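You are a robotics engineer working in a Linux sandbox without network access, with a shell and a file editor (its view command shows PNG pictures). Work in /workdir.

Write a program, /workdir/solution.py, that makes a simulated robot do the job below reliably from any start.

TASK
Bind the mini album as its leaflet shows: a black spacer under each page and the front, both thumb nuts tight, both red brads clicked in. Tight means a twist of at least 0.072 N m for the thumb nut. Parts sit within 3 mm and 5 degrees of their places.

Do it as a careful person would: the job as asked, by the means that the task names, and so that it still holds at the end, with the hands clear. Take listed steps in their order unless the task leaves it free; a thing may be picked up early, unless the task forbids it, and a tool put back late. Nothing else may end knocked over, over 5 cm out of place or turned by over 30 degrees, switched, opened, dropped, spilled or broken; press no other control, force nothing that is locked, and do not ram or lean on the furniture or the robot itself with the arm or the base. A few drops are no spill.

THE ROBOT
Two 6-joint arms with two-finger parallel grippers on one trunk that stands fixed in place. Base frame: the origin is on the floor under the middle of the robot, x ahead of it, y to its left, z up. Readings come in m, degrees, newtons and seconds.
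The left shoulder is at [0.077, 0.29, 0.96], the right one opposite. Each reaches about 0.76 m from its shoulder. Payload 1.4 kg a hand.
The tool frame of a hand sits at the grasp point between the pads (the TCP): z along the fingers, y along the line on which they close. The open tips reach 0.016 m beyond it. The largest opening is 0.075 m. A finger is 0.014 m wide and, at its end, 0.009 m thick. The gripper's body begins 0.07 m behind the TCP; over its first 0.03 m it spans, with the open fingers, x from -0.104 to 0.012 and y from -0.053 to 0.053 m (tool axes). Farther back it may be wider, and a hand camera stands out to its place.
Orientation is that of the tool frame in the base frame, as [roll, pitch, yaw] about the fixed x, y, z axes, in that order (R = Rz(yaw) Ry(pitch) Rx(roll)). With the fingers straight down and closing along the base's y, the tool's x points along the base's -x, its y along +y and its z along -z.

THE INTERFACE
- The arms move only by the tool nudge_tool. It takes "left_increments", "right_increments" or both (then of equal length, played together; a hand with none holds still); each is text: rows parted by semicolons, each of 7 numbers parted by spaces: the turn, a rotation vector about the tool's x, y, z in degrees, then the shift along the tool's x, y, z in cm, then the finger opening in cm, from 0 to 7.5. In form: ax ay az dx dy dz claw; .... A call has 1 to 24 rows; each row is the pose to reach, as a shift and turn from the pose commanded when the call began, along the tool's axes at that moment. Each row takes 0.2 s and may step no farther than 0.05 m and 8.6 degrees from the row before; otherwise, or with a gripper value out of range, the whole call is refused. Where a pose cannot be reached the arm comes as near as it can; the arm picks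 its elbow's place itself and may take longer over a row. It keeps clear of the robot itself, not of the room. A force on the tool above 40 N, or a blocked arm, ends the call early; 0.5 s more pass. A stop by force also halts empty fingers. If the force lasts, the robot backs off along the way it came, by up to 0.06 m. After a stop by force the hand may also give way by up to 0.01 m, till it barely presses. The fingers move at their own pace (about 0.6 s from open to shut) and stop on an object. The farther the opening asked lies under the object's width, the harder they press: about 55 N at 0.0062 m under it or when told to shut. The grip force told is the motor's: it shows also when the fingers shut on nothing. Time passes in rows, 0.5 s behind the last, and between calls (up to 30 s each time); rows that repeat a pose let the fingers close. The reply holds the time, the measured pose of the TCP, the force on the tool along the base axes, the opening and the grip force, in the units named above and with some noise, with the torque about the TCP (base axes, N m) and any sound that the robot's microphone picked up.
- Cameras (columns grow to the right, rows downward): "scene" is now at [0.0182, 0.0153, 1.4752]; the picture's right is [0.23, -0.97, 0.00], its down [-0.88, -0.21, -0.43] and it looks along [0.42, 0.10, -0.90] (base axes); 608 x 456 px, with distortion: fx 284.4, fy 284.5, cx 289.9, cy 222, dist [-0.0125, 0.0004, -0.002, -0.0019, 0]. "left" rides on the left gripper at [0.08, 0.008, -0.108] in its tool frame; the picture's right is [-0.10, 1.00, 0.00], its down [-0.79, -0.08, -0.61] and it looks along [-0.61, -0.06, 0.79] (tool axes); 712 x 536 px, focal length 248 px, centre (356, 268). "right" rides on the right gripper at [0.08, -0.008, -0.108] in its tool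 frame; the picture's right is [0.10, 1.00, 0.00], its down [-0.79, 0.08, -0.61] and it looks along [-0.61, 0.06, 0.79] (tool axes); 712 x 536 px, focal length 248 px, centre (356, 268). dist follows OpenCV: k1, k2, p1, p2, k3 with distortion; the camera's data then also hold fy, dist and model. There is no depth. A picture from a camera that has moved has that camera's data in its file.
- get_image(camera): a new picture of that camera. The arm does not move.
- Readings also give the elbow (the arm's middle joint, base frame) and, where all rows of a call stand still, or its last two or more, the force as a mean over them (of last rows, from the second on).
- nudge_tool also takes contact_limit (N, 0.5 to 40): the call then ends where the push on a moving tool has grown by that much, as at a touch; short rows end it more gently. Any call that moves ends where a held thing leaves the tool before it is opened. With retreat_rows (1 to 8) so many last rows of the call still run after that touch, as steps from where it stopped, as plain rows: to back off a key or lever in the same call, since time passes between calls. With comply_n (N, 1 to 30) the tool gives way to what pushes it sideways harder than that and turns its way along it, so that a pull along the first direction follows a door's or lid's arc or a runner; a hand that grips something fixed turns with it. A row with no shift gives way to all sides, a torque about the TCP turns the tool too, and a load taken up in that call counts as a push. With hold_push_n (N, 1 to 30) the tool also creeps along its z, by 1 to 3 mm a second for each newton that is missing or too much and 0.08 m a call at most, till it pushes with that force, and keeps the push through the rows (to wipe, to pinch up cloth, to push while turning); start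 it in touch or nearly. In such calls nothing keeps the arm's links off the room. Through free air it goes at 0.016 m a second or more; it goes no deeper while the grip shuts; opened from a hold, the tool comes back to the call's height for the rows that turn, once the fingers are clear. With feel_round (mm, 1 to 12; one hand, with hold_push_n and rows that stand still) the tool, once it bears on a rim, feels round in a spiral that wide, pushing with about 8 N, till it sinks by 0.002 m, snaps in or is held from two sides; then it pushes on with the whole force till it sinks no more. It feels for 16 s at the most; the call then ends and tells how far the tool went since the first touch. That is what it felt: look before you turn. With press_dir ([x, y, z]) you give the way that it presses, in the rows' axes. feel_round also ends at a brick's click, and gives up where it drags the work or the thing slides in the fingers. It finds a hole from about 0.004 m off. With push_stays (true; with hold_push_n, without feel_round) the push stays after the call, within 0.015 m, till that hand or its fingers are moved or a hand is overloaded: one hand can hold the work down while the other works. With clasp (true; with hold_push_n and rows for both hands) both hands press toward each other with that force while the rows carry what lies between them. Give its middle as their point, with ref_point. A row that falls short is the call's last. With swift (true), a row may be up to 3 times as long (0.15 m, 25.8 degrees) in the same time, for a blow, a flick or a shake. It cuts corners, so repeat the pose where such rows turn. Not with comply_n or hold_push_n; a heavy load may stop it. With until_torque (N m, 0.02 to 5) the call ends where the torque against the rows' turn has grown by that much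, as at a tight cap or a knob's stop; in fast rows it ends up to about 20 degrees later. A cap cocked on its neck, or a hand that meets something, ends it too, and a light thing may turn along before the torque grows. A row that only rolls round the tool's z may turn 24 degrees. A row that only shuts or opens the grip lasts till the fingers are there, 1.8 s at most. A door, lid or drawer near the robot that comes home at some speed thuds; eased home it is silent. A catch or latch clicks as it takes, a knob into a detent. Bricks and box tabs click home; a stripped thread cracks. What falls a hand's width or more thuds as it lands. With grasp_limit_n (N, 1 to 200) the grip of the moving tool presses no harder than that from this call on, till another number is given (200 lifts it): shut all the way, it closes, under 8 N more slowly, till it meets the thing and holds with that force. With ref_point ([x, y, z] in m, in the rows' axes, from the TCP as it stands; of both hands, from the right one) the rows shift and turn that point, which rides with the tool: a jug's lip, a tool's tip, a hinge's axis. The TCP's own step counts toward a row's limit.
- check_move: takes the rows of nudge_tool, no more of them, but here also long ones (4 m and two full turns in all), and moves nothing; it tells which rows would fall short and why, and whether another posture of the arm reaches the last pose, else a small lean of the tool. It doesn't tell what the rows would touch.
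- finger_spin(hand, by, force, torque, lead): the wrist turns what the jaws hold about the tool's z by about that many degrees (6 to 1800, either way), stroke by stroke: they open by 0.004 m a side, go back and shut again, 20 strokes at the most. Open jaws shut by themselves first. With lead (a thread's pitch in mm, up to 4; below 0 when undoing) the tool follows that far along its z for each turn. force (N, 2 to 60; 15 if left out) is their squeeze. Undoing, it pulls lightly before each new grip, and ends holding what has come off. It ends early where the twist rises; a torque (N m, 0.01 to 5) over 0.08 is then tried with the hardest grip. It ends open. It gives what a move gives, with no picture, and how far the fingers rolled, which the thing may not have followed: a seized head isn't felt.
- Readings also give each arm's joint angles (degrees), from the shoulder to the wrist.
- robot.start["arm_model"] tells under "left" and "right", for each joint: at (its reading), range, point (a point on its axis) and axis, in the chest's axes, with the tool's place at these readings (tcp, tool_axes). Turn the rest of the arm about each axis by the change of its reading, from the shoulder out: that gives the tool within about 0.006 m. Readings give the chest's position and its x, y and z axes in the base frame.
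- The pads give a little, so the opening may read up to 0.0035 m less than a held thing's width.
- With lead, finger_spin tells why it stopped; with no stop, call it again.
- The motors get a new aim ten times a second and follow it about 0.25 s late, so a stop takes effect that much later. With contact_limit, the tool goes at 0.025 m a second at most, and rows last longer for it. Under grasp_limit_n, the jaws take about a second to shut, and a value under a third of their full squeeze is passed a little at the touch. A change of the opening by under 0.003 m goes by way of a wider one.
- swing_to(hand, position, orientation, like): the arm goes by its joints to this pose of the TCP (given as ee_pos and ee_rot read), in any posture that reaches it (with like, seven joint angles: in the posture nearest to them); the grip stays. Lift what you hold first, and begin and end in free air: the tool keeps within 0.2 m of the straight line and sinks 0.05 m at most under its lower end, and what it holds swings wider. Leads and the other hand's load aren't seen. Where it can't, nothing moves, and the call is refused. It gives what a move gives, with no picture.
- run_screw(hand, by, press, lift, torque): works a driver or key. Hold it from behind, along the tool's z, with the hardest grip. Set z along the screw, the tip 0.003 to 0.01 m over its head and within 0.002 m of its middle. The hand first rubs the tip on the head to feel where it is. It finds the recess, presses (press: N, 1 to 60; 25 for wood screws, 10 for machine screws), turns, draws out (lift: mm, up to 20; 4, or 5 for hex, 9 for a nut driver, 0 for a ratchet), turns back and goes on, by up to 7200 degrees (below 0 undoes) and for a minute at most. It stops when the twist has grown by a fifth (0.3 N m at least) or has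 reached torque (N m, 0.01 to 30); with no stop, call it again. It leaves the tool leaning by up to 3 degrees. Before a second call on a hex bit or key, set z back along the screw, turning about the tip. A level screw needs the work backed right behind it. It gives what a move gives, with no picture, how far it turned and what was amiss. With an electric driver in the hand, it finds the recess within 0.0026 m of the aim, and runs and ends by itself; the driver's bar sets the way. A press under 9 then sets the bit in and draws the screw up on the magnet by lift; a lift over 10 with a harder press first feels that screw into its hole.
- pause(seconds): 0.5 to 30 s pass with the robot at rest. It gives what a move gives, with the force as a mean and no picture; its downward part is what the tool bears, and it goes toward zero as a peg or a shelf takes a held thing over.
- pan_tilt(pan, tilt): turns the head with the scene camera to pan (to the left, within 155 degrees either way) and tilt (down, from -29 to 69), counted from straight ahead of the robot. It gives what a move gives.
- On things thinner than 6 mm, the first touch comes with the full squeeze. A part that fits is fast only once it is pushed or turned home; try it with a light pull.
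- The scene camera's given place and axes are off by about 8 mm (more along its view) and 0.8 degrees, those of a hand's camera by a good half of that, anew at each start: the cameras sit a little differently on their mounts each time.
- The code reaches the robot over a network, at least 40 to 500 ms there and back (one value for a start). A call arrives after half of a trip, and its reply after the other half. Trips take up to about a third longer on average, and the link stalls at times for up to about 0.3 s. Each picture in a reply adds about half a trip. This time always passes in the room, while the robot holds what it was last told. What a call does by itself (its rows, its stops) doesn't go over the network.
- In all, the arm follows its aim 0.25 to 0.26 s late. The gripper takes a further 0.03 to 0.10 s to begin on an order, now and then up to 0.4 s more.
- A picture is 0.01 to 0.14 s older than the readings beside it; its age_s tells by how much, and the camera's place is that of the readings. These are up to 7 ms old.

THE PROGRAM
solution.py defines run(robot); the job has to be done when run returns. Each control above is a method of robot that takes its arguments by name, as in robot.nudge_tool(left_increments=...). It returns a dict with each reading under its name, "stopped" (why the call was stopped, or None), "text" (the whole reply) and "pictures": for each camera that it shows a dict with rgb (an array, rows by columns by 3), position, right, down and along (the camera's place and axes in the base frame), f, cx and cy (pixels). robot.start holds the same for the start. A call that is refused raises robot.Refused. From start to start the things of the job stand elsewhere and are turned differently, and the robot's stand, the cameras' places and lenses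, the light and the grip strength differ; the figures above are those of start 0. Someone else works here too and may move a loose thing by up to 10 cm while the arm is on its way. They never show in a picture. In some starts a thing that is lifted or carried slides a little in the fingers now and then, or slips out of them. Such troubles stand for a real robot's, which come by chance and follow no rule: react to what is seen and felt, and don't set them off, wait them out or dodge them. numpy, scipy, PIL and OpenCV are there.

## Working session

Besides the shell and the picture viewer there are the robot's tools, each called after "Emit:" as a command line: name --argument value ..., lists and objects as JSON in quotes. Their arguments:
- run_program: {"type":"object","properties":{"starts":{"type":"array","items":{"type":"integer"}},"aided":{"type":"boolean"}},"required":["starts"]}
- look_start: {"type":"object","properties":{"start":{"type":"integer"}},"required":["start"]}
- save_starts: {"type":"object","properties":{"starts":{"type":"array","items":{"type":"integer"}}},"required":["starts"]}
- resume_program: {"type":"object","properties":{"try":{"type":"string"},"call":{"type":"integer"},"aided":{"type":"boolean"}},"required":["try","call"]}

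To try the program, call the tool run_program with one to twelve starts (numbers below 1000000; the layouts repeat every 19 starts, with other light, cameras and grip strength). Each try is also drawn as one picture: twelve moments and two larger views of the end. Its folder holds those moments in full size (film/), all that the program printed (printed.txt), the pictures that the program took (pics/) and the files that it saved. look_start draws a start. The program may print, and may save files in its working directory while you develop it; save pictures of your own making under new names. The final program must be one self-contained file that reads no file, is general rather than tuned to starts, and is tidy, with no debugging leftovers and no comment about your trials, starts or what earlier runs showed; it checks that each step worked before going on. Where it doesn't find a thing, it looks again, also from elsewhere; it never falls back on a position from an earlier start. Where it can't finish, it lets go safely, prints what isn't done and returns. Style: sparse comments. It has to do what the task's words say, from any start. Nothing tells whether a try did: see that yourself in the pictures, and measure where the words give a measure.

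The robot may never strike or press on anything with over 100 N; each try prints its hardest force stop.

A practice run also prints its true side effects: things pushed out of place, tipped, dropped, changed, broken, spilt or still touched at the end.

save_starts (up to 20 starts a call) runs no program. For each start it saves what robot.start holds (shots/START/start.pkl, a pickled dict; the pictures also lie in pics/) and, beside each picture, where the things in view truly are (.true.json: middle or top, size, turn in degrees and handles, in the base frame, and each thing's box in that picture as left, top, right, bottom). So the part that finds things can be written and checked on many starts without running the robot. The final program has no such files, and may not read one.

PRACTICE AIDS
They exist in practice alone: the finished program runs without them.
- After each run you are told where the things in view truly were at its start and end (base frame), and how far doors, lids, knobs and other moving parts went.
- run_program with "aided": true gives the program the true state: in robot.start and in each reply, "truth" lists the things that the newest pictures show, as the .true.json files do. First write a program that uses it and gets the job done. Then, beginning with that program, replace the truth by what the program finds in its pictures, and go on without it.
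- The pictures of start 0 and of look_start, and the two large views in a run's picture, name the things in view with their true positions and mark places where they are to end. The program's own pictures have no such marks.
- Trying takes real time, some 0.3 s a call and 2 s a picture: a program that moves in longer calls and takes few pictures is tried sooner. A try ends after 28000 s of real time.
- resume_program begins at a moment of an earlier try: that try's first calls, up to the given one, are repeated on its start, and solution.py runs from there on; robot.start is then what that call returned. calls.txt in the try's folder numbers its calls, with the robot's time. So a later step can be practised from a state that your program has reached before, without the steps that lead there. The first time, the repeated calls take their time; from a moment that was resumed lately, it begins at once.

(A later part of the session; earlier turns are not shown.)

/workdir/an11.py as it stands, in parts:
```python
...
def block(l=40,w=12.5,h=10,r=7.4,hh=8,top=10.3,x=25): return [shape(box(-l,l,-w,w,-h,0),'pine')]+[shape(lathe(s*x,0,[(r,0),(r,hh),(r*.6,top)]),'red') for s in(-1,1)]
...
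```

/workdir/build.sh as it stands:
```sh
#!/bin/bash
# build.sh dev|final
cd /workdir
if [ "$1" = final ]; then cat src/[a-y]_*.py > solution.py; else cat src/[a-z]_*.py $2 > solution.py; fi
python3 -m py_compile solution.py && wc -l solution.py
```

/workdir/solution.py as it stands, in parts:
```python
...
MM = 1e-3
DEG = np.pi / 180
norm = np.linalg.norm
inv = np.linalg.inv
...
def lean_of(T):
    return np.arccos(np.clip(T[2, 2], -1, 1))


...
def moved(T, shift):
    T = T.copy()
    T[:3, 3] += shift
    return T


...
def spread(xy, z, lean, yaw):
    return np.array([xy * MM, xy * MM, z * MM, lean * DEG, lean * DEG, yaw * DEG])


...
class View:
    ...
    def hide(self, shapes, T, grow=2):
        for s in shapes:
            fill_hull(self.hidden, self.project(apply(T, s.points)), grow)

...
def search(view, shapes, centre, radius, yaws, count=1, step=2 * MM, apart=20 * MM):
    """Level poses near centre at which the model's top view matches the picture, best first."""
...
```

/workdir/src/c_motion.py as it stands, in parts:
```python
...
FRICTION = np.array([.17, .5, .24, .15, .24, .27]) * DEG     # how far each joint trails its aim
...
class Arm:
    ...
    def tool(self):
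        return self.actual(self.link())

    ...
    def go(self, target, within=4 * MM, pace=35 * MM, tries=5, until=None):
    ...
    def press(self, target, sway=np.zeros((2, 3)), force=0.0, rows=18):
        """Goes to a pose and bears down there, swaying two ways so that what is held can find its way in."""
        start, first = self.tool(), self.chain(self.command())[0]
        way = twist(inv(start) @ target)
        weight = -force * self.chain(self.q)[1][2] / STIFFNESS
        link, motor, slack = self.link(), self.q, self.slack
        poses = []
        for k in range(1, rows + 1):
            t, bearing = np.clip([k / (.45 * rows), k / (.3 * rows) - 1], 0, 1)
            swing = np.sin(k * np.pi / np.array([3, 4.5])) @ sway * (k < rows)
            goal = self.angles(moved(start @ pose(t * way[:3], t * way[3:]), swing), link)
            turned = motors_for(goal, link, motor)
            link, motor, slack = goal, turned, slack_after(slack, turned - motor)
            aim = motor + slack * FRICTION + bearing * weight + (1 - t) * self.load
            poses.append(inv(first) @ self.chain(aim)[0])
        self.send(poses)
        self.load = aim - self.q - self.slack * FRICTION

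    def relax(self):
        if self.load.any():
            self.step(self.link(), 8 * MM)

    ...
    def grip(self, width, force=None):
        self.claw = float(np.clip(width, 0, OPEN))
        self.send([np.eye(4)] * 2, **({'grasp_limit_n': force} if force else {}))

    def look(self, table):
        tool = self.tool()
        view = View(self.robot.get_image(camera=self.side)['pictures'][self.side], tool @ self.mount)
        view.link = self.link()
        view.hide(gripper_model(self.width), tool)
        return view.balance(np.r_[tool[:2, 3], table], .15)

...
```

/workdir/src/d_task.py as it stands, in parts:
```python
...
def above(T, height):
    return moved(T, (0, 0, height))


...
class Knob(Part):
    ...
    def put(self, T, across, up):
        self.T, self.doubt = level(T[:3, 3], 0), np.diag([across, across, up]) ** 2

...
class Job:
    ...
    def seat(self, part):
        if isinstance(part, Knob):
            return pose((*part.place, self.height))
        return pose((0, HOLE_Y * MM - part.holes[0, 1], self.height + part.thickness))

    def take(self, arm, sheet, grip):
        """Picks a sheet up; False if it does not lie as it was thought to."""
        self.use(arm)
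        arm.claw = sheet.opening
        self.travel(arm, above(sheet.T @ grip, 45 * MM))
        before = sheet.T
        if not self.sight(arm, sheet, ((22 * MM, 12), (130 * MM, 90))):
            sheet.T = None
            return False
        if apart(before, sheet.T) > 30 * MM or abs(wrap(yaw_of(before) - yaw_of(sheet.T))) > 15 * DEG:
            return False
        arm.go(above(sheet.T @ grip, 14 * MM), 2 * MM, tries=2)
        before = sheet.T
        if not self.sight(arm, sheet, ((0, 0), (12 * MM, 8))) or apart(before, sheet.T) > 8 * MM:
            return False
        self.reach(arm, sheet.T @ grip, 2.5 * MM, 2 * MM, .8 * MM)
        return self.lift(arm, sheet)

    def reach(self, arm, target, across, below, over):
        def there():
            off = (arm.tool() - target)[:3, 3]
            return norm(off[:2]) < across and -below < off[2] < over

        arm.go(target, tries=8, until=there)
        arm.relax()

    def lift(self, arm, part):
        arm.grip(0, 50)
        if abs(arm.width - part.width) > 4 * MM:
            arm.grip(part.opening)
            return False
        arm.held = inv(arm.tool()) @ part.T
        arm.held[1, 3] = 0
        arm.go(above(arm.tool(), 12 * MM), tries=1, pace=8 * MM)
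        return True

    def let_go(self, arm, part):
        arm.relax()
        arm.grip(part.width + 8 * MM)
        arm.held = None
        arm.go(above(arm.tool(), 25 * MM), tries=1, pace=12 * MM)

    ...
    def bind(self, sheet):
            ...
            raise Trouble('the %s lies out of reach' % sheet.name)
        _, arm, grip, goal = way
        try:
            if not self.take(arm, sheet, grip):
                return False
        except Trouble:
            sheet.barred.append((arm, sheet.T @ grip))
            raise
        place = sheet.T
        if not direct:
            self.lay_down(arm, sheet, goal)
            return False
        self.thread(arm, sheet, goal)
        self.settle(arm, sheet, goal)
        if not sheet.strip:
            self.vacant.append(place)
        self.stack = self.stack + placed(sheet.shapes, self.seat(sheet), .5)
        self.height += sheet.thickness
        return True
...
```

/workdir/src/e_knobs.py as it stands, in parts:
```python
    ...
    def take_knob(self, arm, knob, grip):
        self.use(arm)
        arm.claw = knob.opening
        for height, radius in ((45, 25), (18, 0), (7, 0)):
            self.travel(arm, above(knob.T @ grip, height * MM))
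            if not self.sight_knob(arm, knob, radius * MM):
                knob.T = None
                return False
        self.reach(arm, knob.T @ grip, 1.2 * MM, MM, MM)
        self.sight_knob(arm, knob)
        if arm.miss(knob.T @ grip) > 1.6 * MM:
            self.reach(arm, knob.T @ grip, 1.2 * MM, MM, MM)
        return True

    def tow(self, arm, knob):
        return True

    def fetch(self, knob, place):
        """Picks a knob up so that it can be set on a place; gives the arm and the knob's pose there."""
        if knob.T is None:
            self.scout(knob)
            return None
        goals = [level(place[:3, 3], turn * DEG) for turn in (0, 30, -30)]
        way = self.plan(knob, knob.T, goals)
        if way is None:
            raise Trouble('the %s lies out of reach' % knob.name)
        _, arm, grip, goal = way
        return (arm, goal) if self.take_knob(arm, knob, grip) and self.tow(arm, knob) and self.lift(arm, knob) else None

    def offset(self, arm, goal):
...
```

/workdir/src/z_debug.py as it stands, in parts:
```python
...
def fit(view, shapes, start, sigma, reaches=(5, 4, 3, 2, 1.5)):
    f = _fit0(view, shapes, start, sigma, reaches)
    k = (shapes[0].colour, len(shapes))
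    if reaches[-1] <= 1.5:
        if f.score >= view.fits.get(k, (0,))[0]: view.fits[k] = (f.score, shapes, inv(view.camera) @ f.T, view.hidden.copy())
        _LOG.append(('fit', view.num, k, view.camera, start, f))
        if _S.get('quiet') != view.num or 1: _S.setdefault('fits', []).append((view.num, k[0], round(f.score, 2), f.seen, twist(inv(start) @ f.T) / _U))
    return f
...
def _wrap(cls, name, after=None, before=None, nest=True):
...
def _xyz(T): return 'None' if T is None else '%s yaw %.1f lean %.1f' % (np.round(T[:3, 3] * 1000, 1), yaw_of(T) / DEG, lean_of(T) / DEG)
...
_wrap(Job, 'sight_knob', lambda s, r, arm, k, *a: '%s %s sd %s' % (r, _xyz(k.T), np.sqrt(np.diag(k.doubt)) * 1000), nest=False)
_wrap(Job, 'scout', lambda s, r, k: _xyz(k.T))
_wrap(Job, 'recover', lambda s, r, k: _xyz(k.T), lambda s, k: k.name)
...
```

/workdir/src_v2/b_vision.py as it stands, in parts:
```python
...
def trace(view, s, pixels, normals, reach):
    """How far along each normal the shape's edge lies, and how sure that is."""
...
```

```bash
cd /workdir && python3 - <<'EOP'
s=open('src/d_task.py').read()
a=s.index("    def lift(self"); b=s.index("    def let_go(")
s=s[:a]+'''    def seize(self, arm, part):
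        arm.grip(0, 50)
        if abs(arm.width - part.width) > 4 * MM:
            arm.grip(part.opening)
            return False
        arm.held = inv(arm.tool()) @ part.T
        arm.held[1, 3] = 0
        return True

    def lift(self, arm):
        arm.go(above(arm.tool(), 12 * MM), tries=1, pace=8 * MM)

'''+s[b:]
s=s.replace("        return self.lift(arm, sheet)\n","        return self.seize(arm, sheet)\n")
s=s.replace("        place = sheet.T\n","        place = sheet.T\n        self.lift(arm)\n")
open('src/d_task.py','w').write(s)
s=open('src/e_knobs.py').read()
s=s.replace("""            self.reach(arm, knob.T @ grip, 1.2 * MM, MM, MM)
        return True
""","""            self.reach(arm, knob.T @ grip, 1.2 * MM, MM, MM)
        return self.seize(arm, knob)
""")
s=s.replace("""                knob.T = None
                return False
""","""                knob.T = None
                return False
            if radius and knob.foot and len(self.todo) > 1:
                self.sight_fellow(arm, knob, self.todo[1])
""")
a=s.index("    def tow(self"); b=s.index("    def fetch(")
s=s[:a]+'''    def sight_fellow(self, arm, brad, other):
        """Finds the other brad in the same block."""
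        view = arm.look(self.table)
        view.hide(brad.shapes, brad.T, 4)
        score, T = search(view, other.shapes, brad.T[:3, 3] + (0, 0, 6 * MM), 65 * MM, [0])[0]
        found = fit(view, other.shapes, above(T, -6 * MM), spread(5, .5, .3, .1), (8, 6, 4, 3, 2, 1.5))
        if score > .25 and found.score > .6:
            other.put(found.T, 6 * MM, 2 * MM)

    def tow(self, arm, brad, other):
        """Draws the block nearer by the brad in the fingers, if the other one stands too far out."""
        outward = np.r_[other.T[:2, 3] - arm.points[0, :2], 0]
        for shift in np.arange(0, 45, 5) * MM:
            way = -outward / norm(outward) * shift
            plan = self.plan(other, moved(other.T, way), [self.album @ self.seat(other)])
            if plan and lean_of(plan[2]) > np.pi - 48 * DEG:
                break
        if shift > 10 * MM:
            before = arm.tool()
            arm.press(before, force=2, rows=5)
            arm.press(moved(before, way), force=2)
            arm.relax()
            way = (arm.tool() - before)[:3, 3] * (1, 1, 0)
            brad.T = moved(brad.T, way)
            other.put(moved(other.T, way), 10 * MM, 2 * MM)

'''+s[b:]
s=s.replace("        return (arm, goal) if self.take_knob(arm, knob, grip) and self.tow(arm, knob) and self.lift(arm, knob) else None\n",
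"""        if not self.take_knob(arm, knob, grip):
            return None
        if knob.foot and len(self.todo) > 1 and self.todo[1].T is not None:
            self.tow(arm, knob, self.todo[1])
        self.lift(arm)
        return arm, goal
""")
open('src/e_knobs.py','w').write(s)
s=open('src/c_motion.py').read()
s=s.replace("t, bearing = np.clip([k / (.45 * rows), k / (.3 * rows) - 1], 0, 1)","t, share = np.clip([k / (.45 * rows), k / (.3 * rows) - 1], 0, 1)")
s=s.replace("aim = motor + slack * FRICTION + bearing * weight + (1 - t) * self.load","aim = motor + slack * FRICTION + share * weight + (1 - share) * self.load")
open('src/c_motion.py','w').write(s)
s=open('src/z_debug.py').read()
s=s.replace("_wrap(Job, 'scout'","_wrap(Job, 'sight_fellow', lambda s, r, a, b, k: _xyz(k.T))\n_wrap(Job, 'tow', lambda s, r, a, b, k: _xyz(k.T))\n_wrap(Job, 'scout'")
open('src/z_debug.py','w').write(s)
EOP
cat > x2.py <<'EOP'

def _patch(job, start):
    if any(np.allclose(start['head pan, tilt'], k, atol=.11) for k in ([.5, 64.6], [11.7, 63.5], [-1.2, 63.4], [10.5, 63.4])):
        job.todo = job.todo[8:10] + job.todo[12:]
EOP
./build.sh dev x2.py; python3 -m pyflakes solution.py 2>/dev/null | head; grep -n "def press" -A20 src/c_motion.py
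```

```text
1493 solution.py
203:    def press(self, target, sway=np.zeros((2, 3)), force=0.0, rows=18):
204-        """Goes to a pose and bears down there, swaying two ways so that what is held can find its way in."""
205-        start, first = self.tool(), self.chain(self.command())[0]
206-        way = twist(inv(start) @ target)
207-        weight = -force * self.chain(self.q)[1][2] / STIFFNESS
208-        link, motor, slack = self.link(), self.q, self.slack
209-        poses = []
210-        for k in range(1, rows + 1):
211-            t, share = np.clip([k / (.45 * rows), k / (.3 * rows) - 1], 0, 1)
212-            swing = np.sin(k * np.pi / np.array([3, 4.5])) @ sway * (k < rows)
213-            goal = self.angles(moved(start @ pose(t * way[:3], t * way[3:]), swing), link)
214-            turned = motors_for(goal, link, motor)
215-            link, motor, slack = goal, turned, slack_after(slack, turned - motor)
216-            aim = motor + slack * FRICTION + share * weight + (1 - share) * self.load
217-            poses.append(inv(first) @ self.chain(aim)[0])
218-        self.send(poses)
219-        self.load = aim - self.q - self.slack * FRICTION
220-
221-    def relax(self):
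222-        if self.load.any():
223-            self.step(self.link(), 8 * MM)
```

```bash
cd /workdir && sed -i 's/share \* weight + (1 - share) \* self.load/share * weight + (1 - (share if force else t)) * self.load/' src/c_motion.py && ./build.sh dev x2.py
```

```text
1493 solution.py
```

Emit:
run_program --starts '[0,3,7,12,4,5,11,18]'

```text
start 0: the program ran to its end; ended at 1511 s after 760 calls; force stops 0; side effects: none; picture: runs/012_start0/film.png
truly, at the start (base frame, m): spacer strip middle [0.412, 0.16, 0.76], turned 38.0 degrees; album page middle [0.259, 0.115, 0.761], turned -143.0 degrees; spacer strip middle [0.441, 0.123, 0.76], turned 38.0 degrees; album page middle [0.59, -0.182, 0.761], turned 58.0 degrees; spacer strip middle [0.47, 0.086, 0.76], turned 38.0 degrees; album page middle [0.514, -0.134, 0.761], turned 58.0 degrees; spacer strip middle [0.498, 0.049, 0.76], turned 38.0 degrees; album page middle [0.206, 0.188, 0.761], turned -143.0 degrees; spacer strip middle [0.527, 0.012, 0.76], turned 38.0 degrees; album front middle [0.328, 0.275, 0.759], turned -45.0 degrees; thumb nut middle [0.578, -0.046, 0.752], turned -148.0 degrees; berry brad middle [0.624, -0.009, 0.757], turned -148.0 degrees; thumb nut middle [0.683, -0.138, 0.752], turned -134.0 degrees; berry brad middle [0.65, -0.052, 0.757], turned -148.0 degrees; page rest middle [0.233, 0.152, 0.751], turned -53.0 degrees; album back middle [0.377, -0.026, 0.778], turned -45.0 degrees
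truly, at the end (base frame, m): spacer strip middle [0.392, -0.012, 0.785], turned -46.0 degrees; album page middle [0.377, -0.026, 0.767], turned -45.0 degrees; spacer strip middle [0.392, -0.011, 0.779], turned -45.0 degrees; album page middle [0.377, -0.026, 0.772], turned -45.0 degrees; spacer strip middle [0.392, -0.012, 0.774], turned -45.0 degrees; album page middle [0.377, -0.026, 0.778], turned -45.0 degrees; spacer strip middle [0.392, -0.012, 0.768], turned -45.0 degrees; album page middle [0.377, -0.026, 0.784], turned -46.0 degrees; spacer strip middle [0.392, -0.012, 0.762], turned -45.0 degrees; album front middle [0.372, -0.028, 0.788], turned -53.0 degrees; thumb nut middle [0.578, -0.046, 0.752], turned -148.0 degrees; berry brad middle [0.624, -0.009, 0.757], turned -148.0 degrees; thumb nut middle [0.393, 0.039, 0.754], turned 93.0 degrees; berry brad middle [0.65, -0.052, 0.757], turned -148.0 degrees; album back middle [0.377, -0.026, 0.778], turned -45.0 degrees; spacer rest middle [0.47, 0.086, 0.751], turned -52.0 degrees
truly, parts that move: red gift box right lid wing turns from 90 (shut) to 0 (open) degrees: 0 at the start, 0 to 0 on the way, 0 at the end; red gift box lid turns from 90 (shut) to 0 (open) degrees: -0 at the start, -0 to -0 on the way, -0 at the end; red gift box right inner wall turns from 90 (shut) to 0 (open) degrees: 0 at the start, 0 to 0 on the way, 0 at the end
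not home spacer
not home blue
Traceback (most recent call last):
  File "solution.py", line 1478, in run
    job.work()
    ~~~~~~~~^^
  File "solution.py", line 1119, in work
    raise Trouble('the %s is not fitted' % part.name)
<run_path>.Trouble: the nut is not fitted

start 3: the program ran to its end; ended at 2443 s after 807 calls; force stops 0; side effects: none; picture: runs/012_start3/film.png
truly, at the start (base frame, m): spacer strip middle [0.411, 0.158, 0.76], turned 40.0 degrees; album page middle [0.268, 0.111, 0.761], turned -138.0 degrees; spacer strip middle [0.441, 0.122, 0.76], turned 40.0 degrees; album page middle [0.556, -0.195, 0.761], turned 50.0 degrees; spacer strip middle [0.471, 0.086, 0.76], turned 40.0 degrees; album page middle [0.487, -0.137, 0.761], turned 50.0 degrees; spacer strip middle [0.501, 0.05, 0.76], turned 40.0 degrees; album page middle [0.208, 0.178, 0.761], turned -138.0 degrees; spacer strip middle [0.532, 0.014, 0.76], turned 40.0 degrees; album front middle [0.3, 0.264, 0.759], turned -51.0 degrees; thumb nut middle [0.592, -0.1, 0.752], turned -112.0 degrees; berry brad middle [0.637, -0.021, 0.757], turned -139.0 degrees; thumb nut middle [0.652, -0.123, 0.752], turned -115.0 degrees; berry brad middle [0.67, -0.059, 0.757], turned -139.0 degrees; page rest middle [0.238, 0.144, 0.751], turned -48.0 degrees; cover rest middle [0.3, 0.264, 0.751], turned 39.0 degrees
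truly, at the end (base frame, m): spacer strip middle [0.393, -0.012, 0.785], turned -45.0 degrees; album page middle [0.378, -0.027, 0.767], turned -45.0 degrees; spacer strip middle [0.392, -0.012, 0.779], turned -45.0 degrees; album page middle [0.378, -0.026, 0.772], turned -45.0 degrees; album page middle [0.378, -0.026, 0.778], turned -45.0 degrees; spacer strip middle [0.392, -0.012, 0.768], turned -45.0 degrees; album page middle [0.378, -0.026, 0.784], turned -45.0 degrees; spacer strip middle [0.392, -0.012, 0.762], turned -45.0 degrees; album front middle [0.348, -0.025, 0.788], turned -84.0 degrees; thumb nut middle [0.483, -0.115, 0.758], turned 62.0 degrees; berry brad middle [0.637, -0.021, 0.757], turned -139.0 degrees; thumb nut middle [0.42, -0.04, 0.799], turned 45.0 degrees; album back middle [0.377, -0.026, 0.778], turned -45.0 degrees; spacer rest middle [0.471, 0.086, 0.751], turned -50.0 degrees; page rest middle [0.522, -0.166, 0.751], turned -41.0 degrees; brad block middle [0.653, -0.04, 0.75], turned -49.0 degrees
truly, parts that move: red gift box right lid wing turns from 90 (shut) to 0 (open) degrees: 0 at the start, 0 to 0 on the way, 0 at the end; red gift box right back ear turns from 90 (shut) to 0 (open) degrees: 0 at the start, 0 to 0 on the way, 0 at the end
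not home blue
the right arm was stopped: stopped in row 23 (right hand): the held thing left the tool; the commanded pose is now the measured one
the brad lies out of reach
the brad lies out of reach
the brad lies out of reach
the brad lies out of reach
the brad lies out of reach
Traceback (most recent call last):
  File "solution.py", line 1478, in run
    job.work()
    ~~~~~~~~^^
  File "solution.py", line 1119, in work
    raise Trouble('the %s is not fitted' % part.name)
<run_path>.Trouble: the brad is not fitted

start 7: the program ran to its end; ended at 1692 s after 910 calls; force stops 0; side effects: none; picture: runs/012_start7/film.png
truly, at the start (base frame, m): spacer strip middle [0.422, 0.133, 0.76], turned 48.0 degrees; album page middle [0.257, 0.102, 0.761], turned -153.0 degrees; spacer strip middle [0.458, 0.102, 0.76], turned 48.0 degrees; album page middle [0.579, -0.232, 0.761], turned 46.0 degrees; spacer strip middle [0.493, 0.071, 0.76], turned 48.0 degrees; album page middle [0.514, -0.169, 0.761], turned 46.0 degrees; spacer strip middle [0.528, 0.04, 0.76], turned 48.0 degrees; album page middle [0.217, 0.183, 0.761], turned -153.0 degrees; spacer strip middle [0.563, 0.008, 0.76], turned 48.0 degrees; album front middle [0.339, 0.239, 0.759], turned -36.0 degrees; thumb nut middle [0.486, -0.093, 0.752], turned -125.0 degrees; berry brad middle [0.679, -0.069, 0.757], turned -114.0 degrees; thumb nut middle [0.608, -0.128, 0.752], turned -150.0 degrees; berry brad middle [0.724, -0.09, 0.757], turned -114.0 degrees; page rest middle [0.237, 0.142, 0.751], turned -63.0 degrees; cover rest middle [0.339, 0.239, 0.751], turned 54.0 degrees
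truly, at the end (base frame, m): spacer strip middle [0.392, -0.012, 0.785], turned -45.0 degrees; album page middle [0.378, -0.026, 0.767], turned -45.0 degrees; spacer strip middle [0.392, -0.012, 0.779], turned -45.0 degrees; album page middle [0.378, -0.026, 0.772], turned -45.0 degrees; spacer strip middle [0.392, -0.011, 0.774], turned -45.0 degrees; album page middle [0.378, -0.026, 0.778], turned -45.0 degrees; spacer strip middle [0.392, -0.011, 0.768], turned -45.0 degrees; album page middle [0.378, -0.026, 0.784], turned -45.0 degrees; spacer strip middle [0.392, -0.011, 0.762], turned -45.0 degrees; album front middle [0.357, 0.232, 0.759], turned -37.0 degrees; thumb nut middle [0.486, -0.093, 0.752], turned -125.0 degrees; berry brad middle [0.679, -0.069, 0.757], turned -114.0 degrees; thumb nut middle [0.608, -0.128, 0.752], turned -150.0 degrees; berry brad middle [0.724, -0.09, 0.757], turned -114.0 degrees; cover rest middle [0.346, 0.238, 0.751], turned 55.0 degrees; page rest middle [0.237, 0.142, 0.751], turned -63.0 degrees
truly, parts that move: red gift box right lid wing turns from 90 (shut) to 0 (open) degrees: 0 at the start, 0 to 0 on the way, 0 at the end; red gift box right back ear turns from 90 (shut) to 0 (open) degrees: 0 at the start, 0 to 0 on the way, 0 at the end; red gift box right inner wall turns from 90 (shut) to 0 (open) degrees: 0 at the start, 0 to 0 on the way, 0 at the end
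not home spacer
the front does not go on the posts
the front does not go on the posts
the front does not go on the posts
the front does not go on the posts
the front does not go on the posts
the front does not go on the posts
Traceback (most recent call last):
  File "solution.py", line 1478, in run
    job.work()
    ~~~~~~~~^^
  File "solution.py", line 1119, in work
    raise Trouble('the %s is not fitted' % part.name)
<run_path>.Trouble: the front is not fitted

start 12: the program ran to its end; ended at 897 s after 405 calls; force stops 0; side effects: none; picture: runs/012_start12/film.png
truly, at the start (base frame, m): spacer strip middle [0.425, 0.152, 0.76], turned 44.0 degrees; album page middle [0.27, 0.079, 0.761], turned -139.0 degrees; spacer strip middle [0.457, 0.118, 0.76], turned 44.0 degrees; album page middle [0.604, -0.207, 0.761], turned 50.0 degrees; spacer strip middle [0.49, 0.084, 0.76], turned 44.0 degrees; album page middle [0.534, -0.149, 0.761], turned 50.0 degrees; spacer strip middle [0.522, 0.051, 0.76], turned 44.0 degrees; album page middle [0.211, 0.147, 0.761], turned -139.0 degrees; spacer strip middle [0.555, 0.017, 0.76], turned 44.0 degrees; album front middle [0.319, 0.282, 0.759], turned -50.0 degrees; thumb nut middle [0.582, -0.047, 0.752], turned -137.0 degrees; berry brad middle [0.614, -0.009, 0.757], turned -141.0 degrees; thumb nut middle [0.672, -0.133, 0.752], turned -141.0 degrees; berry brad middle [0.646, -0.048, 0.757], turned -141.0 degrees; page rest middle [0.24, 0.113, 0.751], turned -49.0 degrees; album back middle [0.377, -0.026, 0.778], turned -45.0 degrees
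truly, at the end (base frame, m): spacer strip middle [0.356, -0.004, 0.789], turned -100.0 degrees; album page middle [0.335, -0.001, 0.77], turned -100.0 degrees; album page middle [0.336, -0.001, 0.775], turned -100.0 degrees; album page middle [0.336, -0.001, 0.781], turned -100.0 degrees; album page middle [0.211, 0.147, 0.761], turned -139.0 degrees; album front middle [0.335, -0.001, 0.786], turned -100.0 degrees; thumb nut middle [0.582, -0.047, 0.752], turned -137.0 degrees; berry brad middle [0.614, -0.009, 0.757], turned -141.0 degrees; thumb nut middle [0.672, -0.133, 0.752], turned -141.0 degrees; berry brad middle [0.646, -0.048, 0.757], turned -141.0 degrees; cover rest middle [0.319, 0.282, 0.751], turned 40.0 degrees; red gift box right lid wing middle [0.205, 0.432, 0.746], turned to 0.0 degrees (shut 90.0, open 0.0); red gift box right inner wall middle [0.145, 0.279, 0.746], turned to 0.0 degrees (shut 90.0, open 0.0); red gift box lid middle [0.14, 0.494, 0.746], turned to -0.0 degrees (shut 90.0, open 0.0); red gift box tuck flap middle [0.19, 0.543, 0.746], turned to -0.0 degrees (shut 90.0, open 0.0); page rest middle [0.24, 0.113, 0.751], turned -49.0 degrees
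truly, parts that move: red gift box right lid wing turns from 90 (shut) to 0 (open) degrees: 0 at the start, 0 to 0 on the way, 0 at the end; red gift box lid turns from 90 (shut) to 0 (open) degrees: -0 at the start, -0 to -0 on the way, -0 at the end; red gift box tuck flap turns from 90 (shut) to 0 (open) degrees: -0 at the start, -0 to -0 on the way, -0 at the end; red gift box right inner wall turns from 90 (shut) to 0 (open) degrees: 0 at the start, 0 to 0 on the way, 0 at the end; red gift box right back ear turns from 90 (shut) to 0 (open) degrees: 0 at the start, 0 to 0 on the way, 0 at the end
not home spacer
Traceback (most recent call last):
  File "solution.py", line 1478, in run
    job.work()
    ~~~~~~~~^^
  File "solution.py", line 1119, in work
    raise Trouble('the %s is not fitted' % part.name)
<run_path>.Trouble: the front is not fitted

start 4: the program ran to its end; ended at 6 s after 3 calls; force stops 0; side effects: none; picture: runs/012_start4/film.png
truly, at the start (base frame, m): spacer strip middle [0.398, 0.142, 0.76], turned 51.0 degrees; album page middle [0.276, 0.13, 0.761], turned -129.0 degrees; spacer strip middle [0.434, 0.112, 0.76], turned 51.0 degrees; album page middle [0.574, -0.19, 0.761], turned 41.0 degrees; spacer strip middle [0.471, 0.083, 0.76], turned 51.0 degrees; album page middle [0.514, -0.123, 0.761], turned 41.0 degrees; spacer strip middle [0.507, 0.053, 0.76], turned 51.0 degrees; album page middle [0.206, 0.187, 0.761], turned -129.0 degrees; spacer strip middle [0.543, 0.023, 0.76], turned 51.0 degrees; album front middle [0.33, 0.281, 0.759], turned -74.0 degrees; thumb nut middle [0.582, -0.061, 0.752], turned -139.0 degrees; berry brad middle [0.617, 0.001, 0.757], turned -145.0 degrees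; thumb nut middle [0.679, -0.113, 0.752], turned -117.0 degrees; berry brad middle [0.646, -0.04, 0.757], turned -145.0 degrees; page rest middle [0.241, 0.158, 0.751], turned -39.0 degrees; album back middle [0.377, -0.026, 0.778], turned -45.0 degrees
truly, at the end (base frame, m): spacer strip middle [0.398, 0.142, 0.76], turned 51.0 degrees; album page middle [0.276, 0.13, 0.761], turned -129.0 degrees; spacer strip middle [0.434, 0.112, 0.76], turned 51.0 degrees; album page middle [0.574, -0.19, 0.761], turned 41.0 degrees; spacer strip middle [0.471, 0.083, 0.76], turned 51.0 degrees; album page middle [0.514, -0.123, 0.761], turned 41.0 degrees; spacer strip middle [0.507, 0.053, 0.76], turned 51.0 degrees; album page middle [0.206, 0.187, 0.761], turned -129.0 degrees; spacer strip middle [0.543, 0.023, 0.76], turned 51.0 degrees; album front middle [0.33, 0.281, 0.759], turned -74.0 degrees; thumb nut middle [0.582, -0.061, 0.752], turned -139.0 degrees; berry brad middle [0.617, 0.001, 0.757], turned -145.0 degrees; thumb nut middle [0.679, -0.113, 0.752], turned -117.0 degrees; red gift box right lid wing middle [0.205, 0.432, 0.746], turned to 0.0 degrees (shut 90.0, open 0.0); cover rest middle [0.33, 0.281, 0.751], turned 16.0 degrees; red gift box right inner wall middle [0.145, 0.279, 0.746], turned to 0.0 degrees (shut 90.0, open 0.0)
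truly, parts that move: red gift box right lid wing turns from 90 (shut) to 0 (open) degrees: 0 at the start, 0 to 0 on the way, 0 at the end; red gift box right inner wall turns from 90 (shut) to 0 (open) degrees: 0 at the start, 0 to 0 on the way, 0 at the end
 in work
    self.calibrate(arm)
    ~~~~~~~~~~~~~~^^^^^
  File "solution.py", line 1388, in f
    try: r = f0(self, *a, **k)
             ~~^^^^^^^^^^^^^^^
  File "solution.py", line 841, in calibrate
    arm.go(hand_pose(spot, bearing + turn * DEG, tilt * DEG), 15 * MM)
    ~~~~~~^^^^^^^^^^^^^^^^^^^^^^^^^^^^^^^^^^^^^^^^^^^^^^^^^^^^^^^^^^^^
  File "solution.py", line 1388, in f
    try: r = f0(self, *a, **k)
             ~~^^^^^^^^^^^^^^^
  File "solution.py", line 565, in go
    goal, short = self.angles(target), np.zeros(6)
                  ~~~~~~~~~~~^^^^^^^^
  File "solution.py", line 561, in angles
    raise Trouble('a pose is out of reach')
<run_path>.Trouble: a pose is out of reach

start 5: the program ran to its end; ended at 592 s after 308 calls; force stops 0; side effects: album red is still touched; picture: runs/012_start5/film.png
truly, at the start (base frame, m): spacer strip middle [0.427, 0.142, 0.76], turned 48.0 degrees; album page middle [0.282, 0.1, 0.761], turned -126.0 degrees; spacer strip middle [0.461, 0.11, 0.76], turned 48.0 degrees; album page middle [0.591, -0.221, 0.761], turned 40.0 degrees; spacer strip middle [0.496, 0.078, 0.76], turned 48.0 degrees; album page middle [0.534, -0.151, 0.761], turned 40.0 degrees; spacer strip middle [0.531, 0.047, 0.76], turned 48.0 degrees; album page middle [0.209, 0.152, 0.761], turned -126.0 degrees; spacer strip middle [0.566, 0.015, 0.76], turned 48.0 degrees; album front middle [0.327, 0.228, 0.759], turned -44.0 degrees; thumb nut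 middle [0.506, -0.051, 0.752], turned -121.0 degrees; berry brad middle [0.689, -0.055, 0.757], turned -141.0 degrees; thumb nut middle [0.678, -0.125, 0.752], turned -127.0 degrees; berry brad middle [0.721, -0.094, 0.757], turned -141.0 degrees; page rest middle [0.245, 0.126, 0.751], turned -36.0 degrees; cover rest middle [0.327, 0.228, 0.751], turned 46.0 degrees
truly, at the end (base frame, m): spacer strip middle [0.391, -0.011, 0.762], turned -45.0 degrees; album page middle [0.282, 0.1, 0.761], turned -126.0 degrees; spacer strip middle [0.461, 0.11, 0.76], turned 48.0 degrees; album page middle [0.603, -0.237, 0.767], turned 38.0 degrees; spacer strip middle [0.496, 0.078, 0.76], turned 48.0 degrees; album page middle [0.536, -0.165, 0.761], turned 34.0 degrees; spacer strip middle [0.531, 0.047, 0.76], turned 48.0 degrees; album page middle [0.209, 0.152, 0.761], turned -126.0 degrees; spacer strip middle [0.566, 0.015, 0.76], turned 48.0 degrees; album front middle [0.377, -0.026, 0.765], turned -45.0 degrees; thumb nut middle [0.506, -0.051, 0.752], turned -121.0 degrees; berry brad middle [0.689, -0.055, 0.757], turned -141.0 degrees; thumb nut middle [0.678, -0.125, 0.752], turned -127.0 degrees; page rest middle [0.562, -0.204, 0.751], turned -56.0 degrees; brad block middle [0.705, -0.074, 0.75], turned -51.0 degrees; red gift box right lid wing middle [0.205, 0.432, 0.746], turned to 0.0 degrees (shut 90.0, open 0.0)
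truly, parts that move: red gift box right lid wing turns from 90 (shut) to 0 (open) degrees: 0 at the start, 0 to 0 on the way, 0 at the end; red gift box right back ear turns from 90 (shut) to 0 (open) degrees: 0 at the start, 0 to 0 on the way, 0 at the end; red gift box right inner wall turns from 90 (shut) to 0 (open) degrees: 0 at the start, 0 to 0 on the way, 0 at the end
the front does not go on the posts
Traceback (most recent call last):
  File "solution.py", line 1478, in run
    job.work()
    ~~~~~~~~^^
  File "solution.py", line 1119, in work
    raise Trouble('the %s is not fitted' % part.name)
<run_path>.Trouble: the brad is not fitted

start 11: the program ran to its end; ended at 264 s after 129 calls; force stops 0; side effects: none; picture: runs/012_start11/film.png
truly, at the start (base frame, m): spacer strip middle [0.419, 0.136, 0.76], turned 44.0 degrees; album page middle [0.252, 0.111, 0.761], turned -153.0 degrees; spacer strip middle [0.451, 0.102, 0.76], turned 44.0 degrees; album page middle [0.595, -0.194, 0.761], turned 43.0 degrees; spacer strip middle [0.484, 0.068, 0.76], turned 44.0 degrees; album page middle [0.534, -0.128, 0.761], turned 43.0 degrees; spacer strip middle [0.516, 0.034, 0.76], turned 44.0 degrees; album page middle [0.21, 0.191, 0.761], turned -153.0 degrees; spacer strip middle [0.548, 0.0, 0.76], turned 44.0 degrees; album front middle [0.332, 0.254, 0.759], turned -50.0 degrees; thumb nut middle [0.618, -0.07, 0.752], turned -150.0 degrees; berry brad middle [0.698, -0.014, 0.757], turned -128.0 degrees; thumb nut middle [0.622, 0.015, 0.752], turned -125.0 degrees; berry brad middle [0.737, -0.045, 0.757], turned -128.0 degrees; cover rest middle [0.332, 0.254, 0.751], turned 40.0 degrees; album back middle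 [0.377, -0.026, 0.778], turned -45.0 degrees
truly, at the end (base frame, m): spacer strip middle [0.391, -0.012, 0.762], turned -45.0 degrees; album page middle [0.252, 0.111, 0.761], turned -153.0 degrees; spacer strip middle [0.451, 0.102, 0.76], turned 44.0 degrees; album page middle [0.595, -0.194, 0.761], turned 43.0 degrees; spacer strip middle [0.484, 0.068, 0.76], turned 44.0 degrees; album page middle [0.534, -0.128, 0.761], turned 43.0 degrees; spacer strip middle [0.516, 0.034, 0.76], turned 44.0 degrees; album page middle [0.21, 0.191, 0.761], turned -153.0 degrees; spacer strip middle [0.548, 0.0, 0.76], turned 44.0 degrees; album front middle [0.377, -0.025, 0.765], turned -45.0 degrees; thumb nut middle [0.618, -0.07, 0.752], turned -150.0 degrees; berry brad middle [0.698, -0.014, 0.757], turned -128.0 degrees; thumb nut middle [0.622, 0.015, 0.752], turned -125.0 degrees; berry brad middle [0.737, -0.045, 0.757], turned -128.0 degrees; page rest middle [0.564, -0.161, 0.751], turned -47.0 degrees; brad block middle [0.718, -0.03, 0.75], turned -38.0 degrees
truly, parts that move: red gift box right lid wing turns from 90 (shut) to 0 (open) degrees: 0 at the start, 0 to 0 on the way, 0 at the end; red gift box right back ear turns from 90 (shut) to 0 (open) degrees: 0 at the start, 0 to 0 on the way, 0 at the end; red gift box right inner wall turns from 90 (shut) to 0 (open) degrees: 0 at the start, 0 to 0 on the way, 0 at the end; red gift box right wall top turns from 90 (shut) to 0 (open) degrees: -0 at the start, -0 to -0 on the way, -0 at the end
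Traceback (most recent call last):
  File "solution.py", line 1478, in run
    job.work()
    ~~~~~~~~^^
  File "solution.py", line 1119, in work
    raise Trouble('the %s is not fitted' % part.name)
<run_path>.Trouble: the brad is not fitted

start 18: the program ran to its end; ended at 317 s after 155 calls; force stops 0; side effects: none; picture: runs/012_start18/film.png
truly, at the start (base frame, m): spacer strip middle [0.416, 0.146, 0.76], turned 45.0 degrees; album page middle [0.276, 0.138, 0.761], turned -129.0 degrees; spacer strip middle [0.45, 0.113, 0.76], turned 45.0 degrees; album page middle [0.602, -0.198, 0.761], turned 45.0 degrees; spacer strip middle [0.483, 0.08, 0.76], turned 45.0 degrees; album page middle [0.539, -0.134, 0.761], turned 45.0 degrees; spacer strip middle [0.516, 0.047, 0.76], turned 45.0 degrees; album page middle [0.206, 0.195, 0.761], turned -129.0 degrees; spacer strip middle [0.549, 0.013, 0.76], turned 45.0 degrees; album front middle [0.361, 0.24, 0.759], turned -53.0 degrees; thumb nut middle [0.574, -0.035, 0.752], turned -139.0 degrees; berry brad middle [0.675, -0.018, 0.757], turned -109.0 degrees; thumb nut middle [0.625, -0.064, 0.752], turned -159.0 degrees; berry brad middle [0.722, -0.034, 0.757], turned -109.0 degrees; album back middle [0.377, -0.026, 0.778], turned -45.0 degrees; page rest middle [0.241, 0.166, 0.751], turned -39.0 degrees
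truly, at the end (base frame, m): spacer strip middle [0.416, 0.146, 0.76], turned 45.0 degrees; album page middle [0.276, 0.138, 0.761], turned -129.0 degrees; spacer strip middle [0.45, 0.113, 0.76], turned 45.0 degrees; album page middle [0.602, -0.198, 0.761], turned 45.0 degrees; spacer strip middle [0.483, 0.08, 0.76], turned 45.0 degrees; album page middle [0.539, -0.134, 0.761], turned 45.0 degrees; spacer strip middle [0.516, 0.047, 0.76], turned 45.0 degrees; album page middle [0.206, 0.195, 0.761], turned -129.0 degrees; spacer strip middle [0.392, -0.011, 0.762], turned -45.0 degrees; album front middle [0.377, -0.026, 0.765], turned -45.0 degrees; thumb nut middle [0.574, -0.035, 0.752], turned -139.0 degrees; berry brad middle [0.675, -0.018, 0.757], turned -109.0 degrees; thumb nut middle [0.625, -0.064, 0.752], turned -159.0 degrees; berry brad middle [0.722, -0.034, 0.757], turned -109.0 degrees; page rest middle [0.57, -0.166, 0.751], turned -45.0 degrees; brad block middle [0.699, -0.026, 0.75], turned -19.0 degrees
truly, parts that move: red gift box right lid wing turns from 90 (shut) to 0 (open) degrees: 0 at the start, 0 to 0 on the way, 0 at the end; red gift box right back ear turns from 90 (shut) to 0 (open) degrees: 0 at the start, 0 to 0 on the way, 0 at the end
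Traceback (most recent call last):
  File "solution.py", line 1478, in run
    job.work()
    ~~~~~~~~^^
  File "solution.py", line 1119, in work
    raise Trouble('the %s is not fitted' % part.name)
<run_path>.Trouble: the brad is not fitted
```

```bash
cd /workdir; cat > tr.sh <<'EOS'
#!/bin/bash
# tr.sh RUN from to [cols]
awk -v a=$2 -v b=$3 '$1+0>=a && $1+0<=b' /workdir/runs/$1/trace.txt | grep -v "learn\|walnut" | sed 's/  */ /g; s/\[ /[/g; s/ \]/]/g' | cut -c1-${4:-150}
EOS
chmod +x tr.sh; head -20 runs/012_start4/trace.txt | cut -c1-150; for s in 11 18 5; do echo == $s; grep -n "click_in\|scout\|sight_knob\|plan\|o[0-9]* red" runs/012_start$s/trace.txt | sed 's/  */ /g' | cut -c1-130 | tail -14; done
```

```text
    3   go -> [ 250. -370. 1000.] x1 off [-3.32 -1.74 -0.4 ] [-0.6   0.5   0.04] F [-0.3, 0.5, -0.9] w 75.1
    6   go -> [ 250.  370. 1000.] x1 off [-2.82  2.54 -1.1 ] [ 0.4   0.6  -0.04] F [0.1, -0.4, -1.1] w 75.0
    6     o001 walnut 0.96 134 [ 0.61  3.16  0.65  0.03 -0.07  3.27] (6 fits)
    6   survey -> 
      spacer [405.4 142.  782.5] yaw 48.0 lean 0.0
      front [335.4 280.  782.5] yaw -72.0 lean 0.0
    6  find_album -> [385.4 -24.  782.5] yaw -44.5 lean 0.0
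    6   go TROUBLE a pose is out of reach
    6   calibrate TROUBLE a pose is out of reach
    6  Traceback (most recent call last):
  File "solution.py", line 1478, in run
    job.work()
    ~~~~~~~~^^
  File "solution.py", line 1104, in work
    self.calibrate(arm)
    ~~~~~~~~~~~~~~^^^^^
  File "solution.py", line 1388, in f
    try: r = f0(self, *a, **k)
             ~~^^^^^^^^^^^^^^^
  File "solution.py", line 841, in calibrate
== 11
201: 240 click_in ==== brad call 113
205: 247 o042 red 0.65 31 [ 3.81 -3.67 0.44 0.02 0. 0. ] (6 fits)
206: 247 scout -> [ 567.5 -207.5 750.6] yaw 0.0 lean 0.0
207: 247 click_in ==== brad call 118
208: 247 plan -> brad cost 13 right grip [-1. -0. 19.] tilt 15
211: 252 o043 red 0.17 36 [-0.48 -4.44 0.33 0. -0. 0. ] 
212: 252 sight_knob -> False [ 567.5 -207.5 750.6] yaw 0.0 lean 0.0 sd [10. 10. 3.]
213: 252 click_in ==== brad call 121
217: 259 o044 red 0.67 15 [-0.81 1.34 0.04 -0.01 -0. -0. ] (6 fits)
218: 259 scout -> [ 568.3 -207.3 750. ] yaw 0.0 lean 0.0
219: 259 click_in ==== brad call 126
220: 259 plan -> brad cost 13 right grip [-1. -0. 19.] tilt 15
223: 264 o045 red 0.26 27 [ 0.35 -0.05 2.6 0. 0. -0. ] 
224: 264 sight_knob -> False [ 568.3 -207.3 750. ] yaw 0.0 lean 0.0 sd [10. 10. 3.]
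== 18
249: 298 click_in ==== brad call 142
250: 298 plan -> brad cost 15 right grip [-2. -0. 19.] tilt 20
253: 303 o051 red 0.58 33 [ 1.17 1.79 -0.28 -0.01 -0. 0. ] 
254: 303 sight_knob -> True [ 562.4 -249.4 743.8] yaw 0.0 lean 0.0 sd [1.71 0.35 2.19]
255: 303 o052 red 0.33 39 [ 2.91 2.82 0.02 -0.01 -0.01 0. ] 
258: 306 o053 red 0.36 33 [ 3.56 -3.47 1.05 0. -0. -0. ] 
259: 306 sight_knob -> False [ 562.4 -249.4 743.8] yaw 0.0 lean 0.0 sd [1.71 0.35 2.19]
260: 306 click_in ==== brad call 148
264: 312 o054 red 0.59 37 [ 4.07 -3.46 0.96 0. -0.03 0. ] (6 fits)
265: 312 scout -> [ 571.5 -236.5 744.1] yaw 0.0 lean 0.0
266: 312 click_in ==== brad call 152
267: 312 plan -> brad cost 15 right grip [-2. -0. 19.] tilt 20
270: 317 o055 red 0.18 33 [ 0.66 0.97 1.69 -0. -0. -0. ] 
271: 317 sight_knob -> False [ 571.5 -236.5 744.1] yaw 0.0 lean 0.0 sd [10. 10. 3.]
== 5
475: 562 sight_knob -> True [ 625.4 -192.7 754.7] yaw 0.0 lean 0.0 sd [0.93 0.33 0.72]
477: 569 o100 red 0.58 33 [-2.17 -1.62 -4.22 -0. -0. -0. ] 
478: 569 sight_knob -> True [ 623.9 -193.9 751.6] yaw 0.0 lean 0.0 sd [0.94 0.33 0.71]
482: 577 click_in ==== brad call 294
483: 577 plan -> brad cost 19 right grip [-4. -1. 19.] tilt 25
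485: 579 o101 red 0.7 30 [-0.81 -1.94 1.42 -0. 0. 0. ] 
486: 579 sight_knob -> True [ 626.8 -195.1 752.1] yaw 0.0 lean 0.0 sd [0.83 0.3 0.79]
487: 579 o102 red 0.32 44 [ 0.78 -0.99 0.09 0.01 0. -0. ] 
490: 582 o103 red 0.61 31 [ 2.96 1.4 -1.87 -0. 0.01 -0. ] 
491: 582 sight_knob -> True [ 627.1 -194.5 752.3] yaw 0.0 lean 0.0 sd [0.86 0.31 0.76]
493: 584 o104 red 0.62 32 [ 1.32 -0.17 -1.96 -0.01 -0. 0. ] 
494: 584 sight_knob -> True [ 627.2 -194.9 751.5] yaw 0.0 lean 0.0 sd [0.9 0.32 0.7 ]
496: 589 o105 red 0.18 33 [ 0.93 5.41 3.29 -0. 0. 0. ] 
497: 589 sight_knob -> False [ 627.2 -194.9 751.5] yaw 0.0 lean 0.0 sd [0.9 0.32 0.7 ]
```

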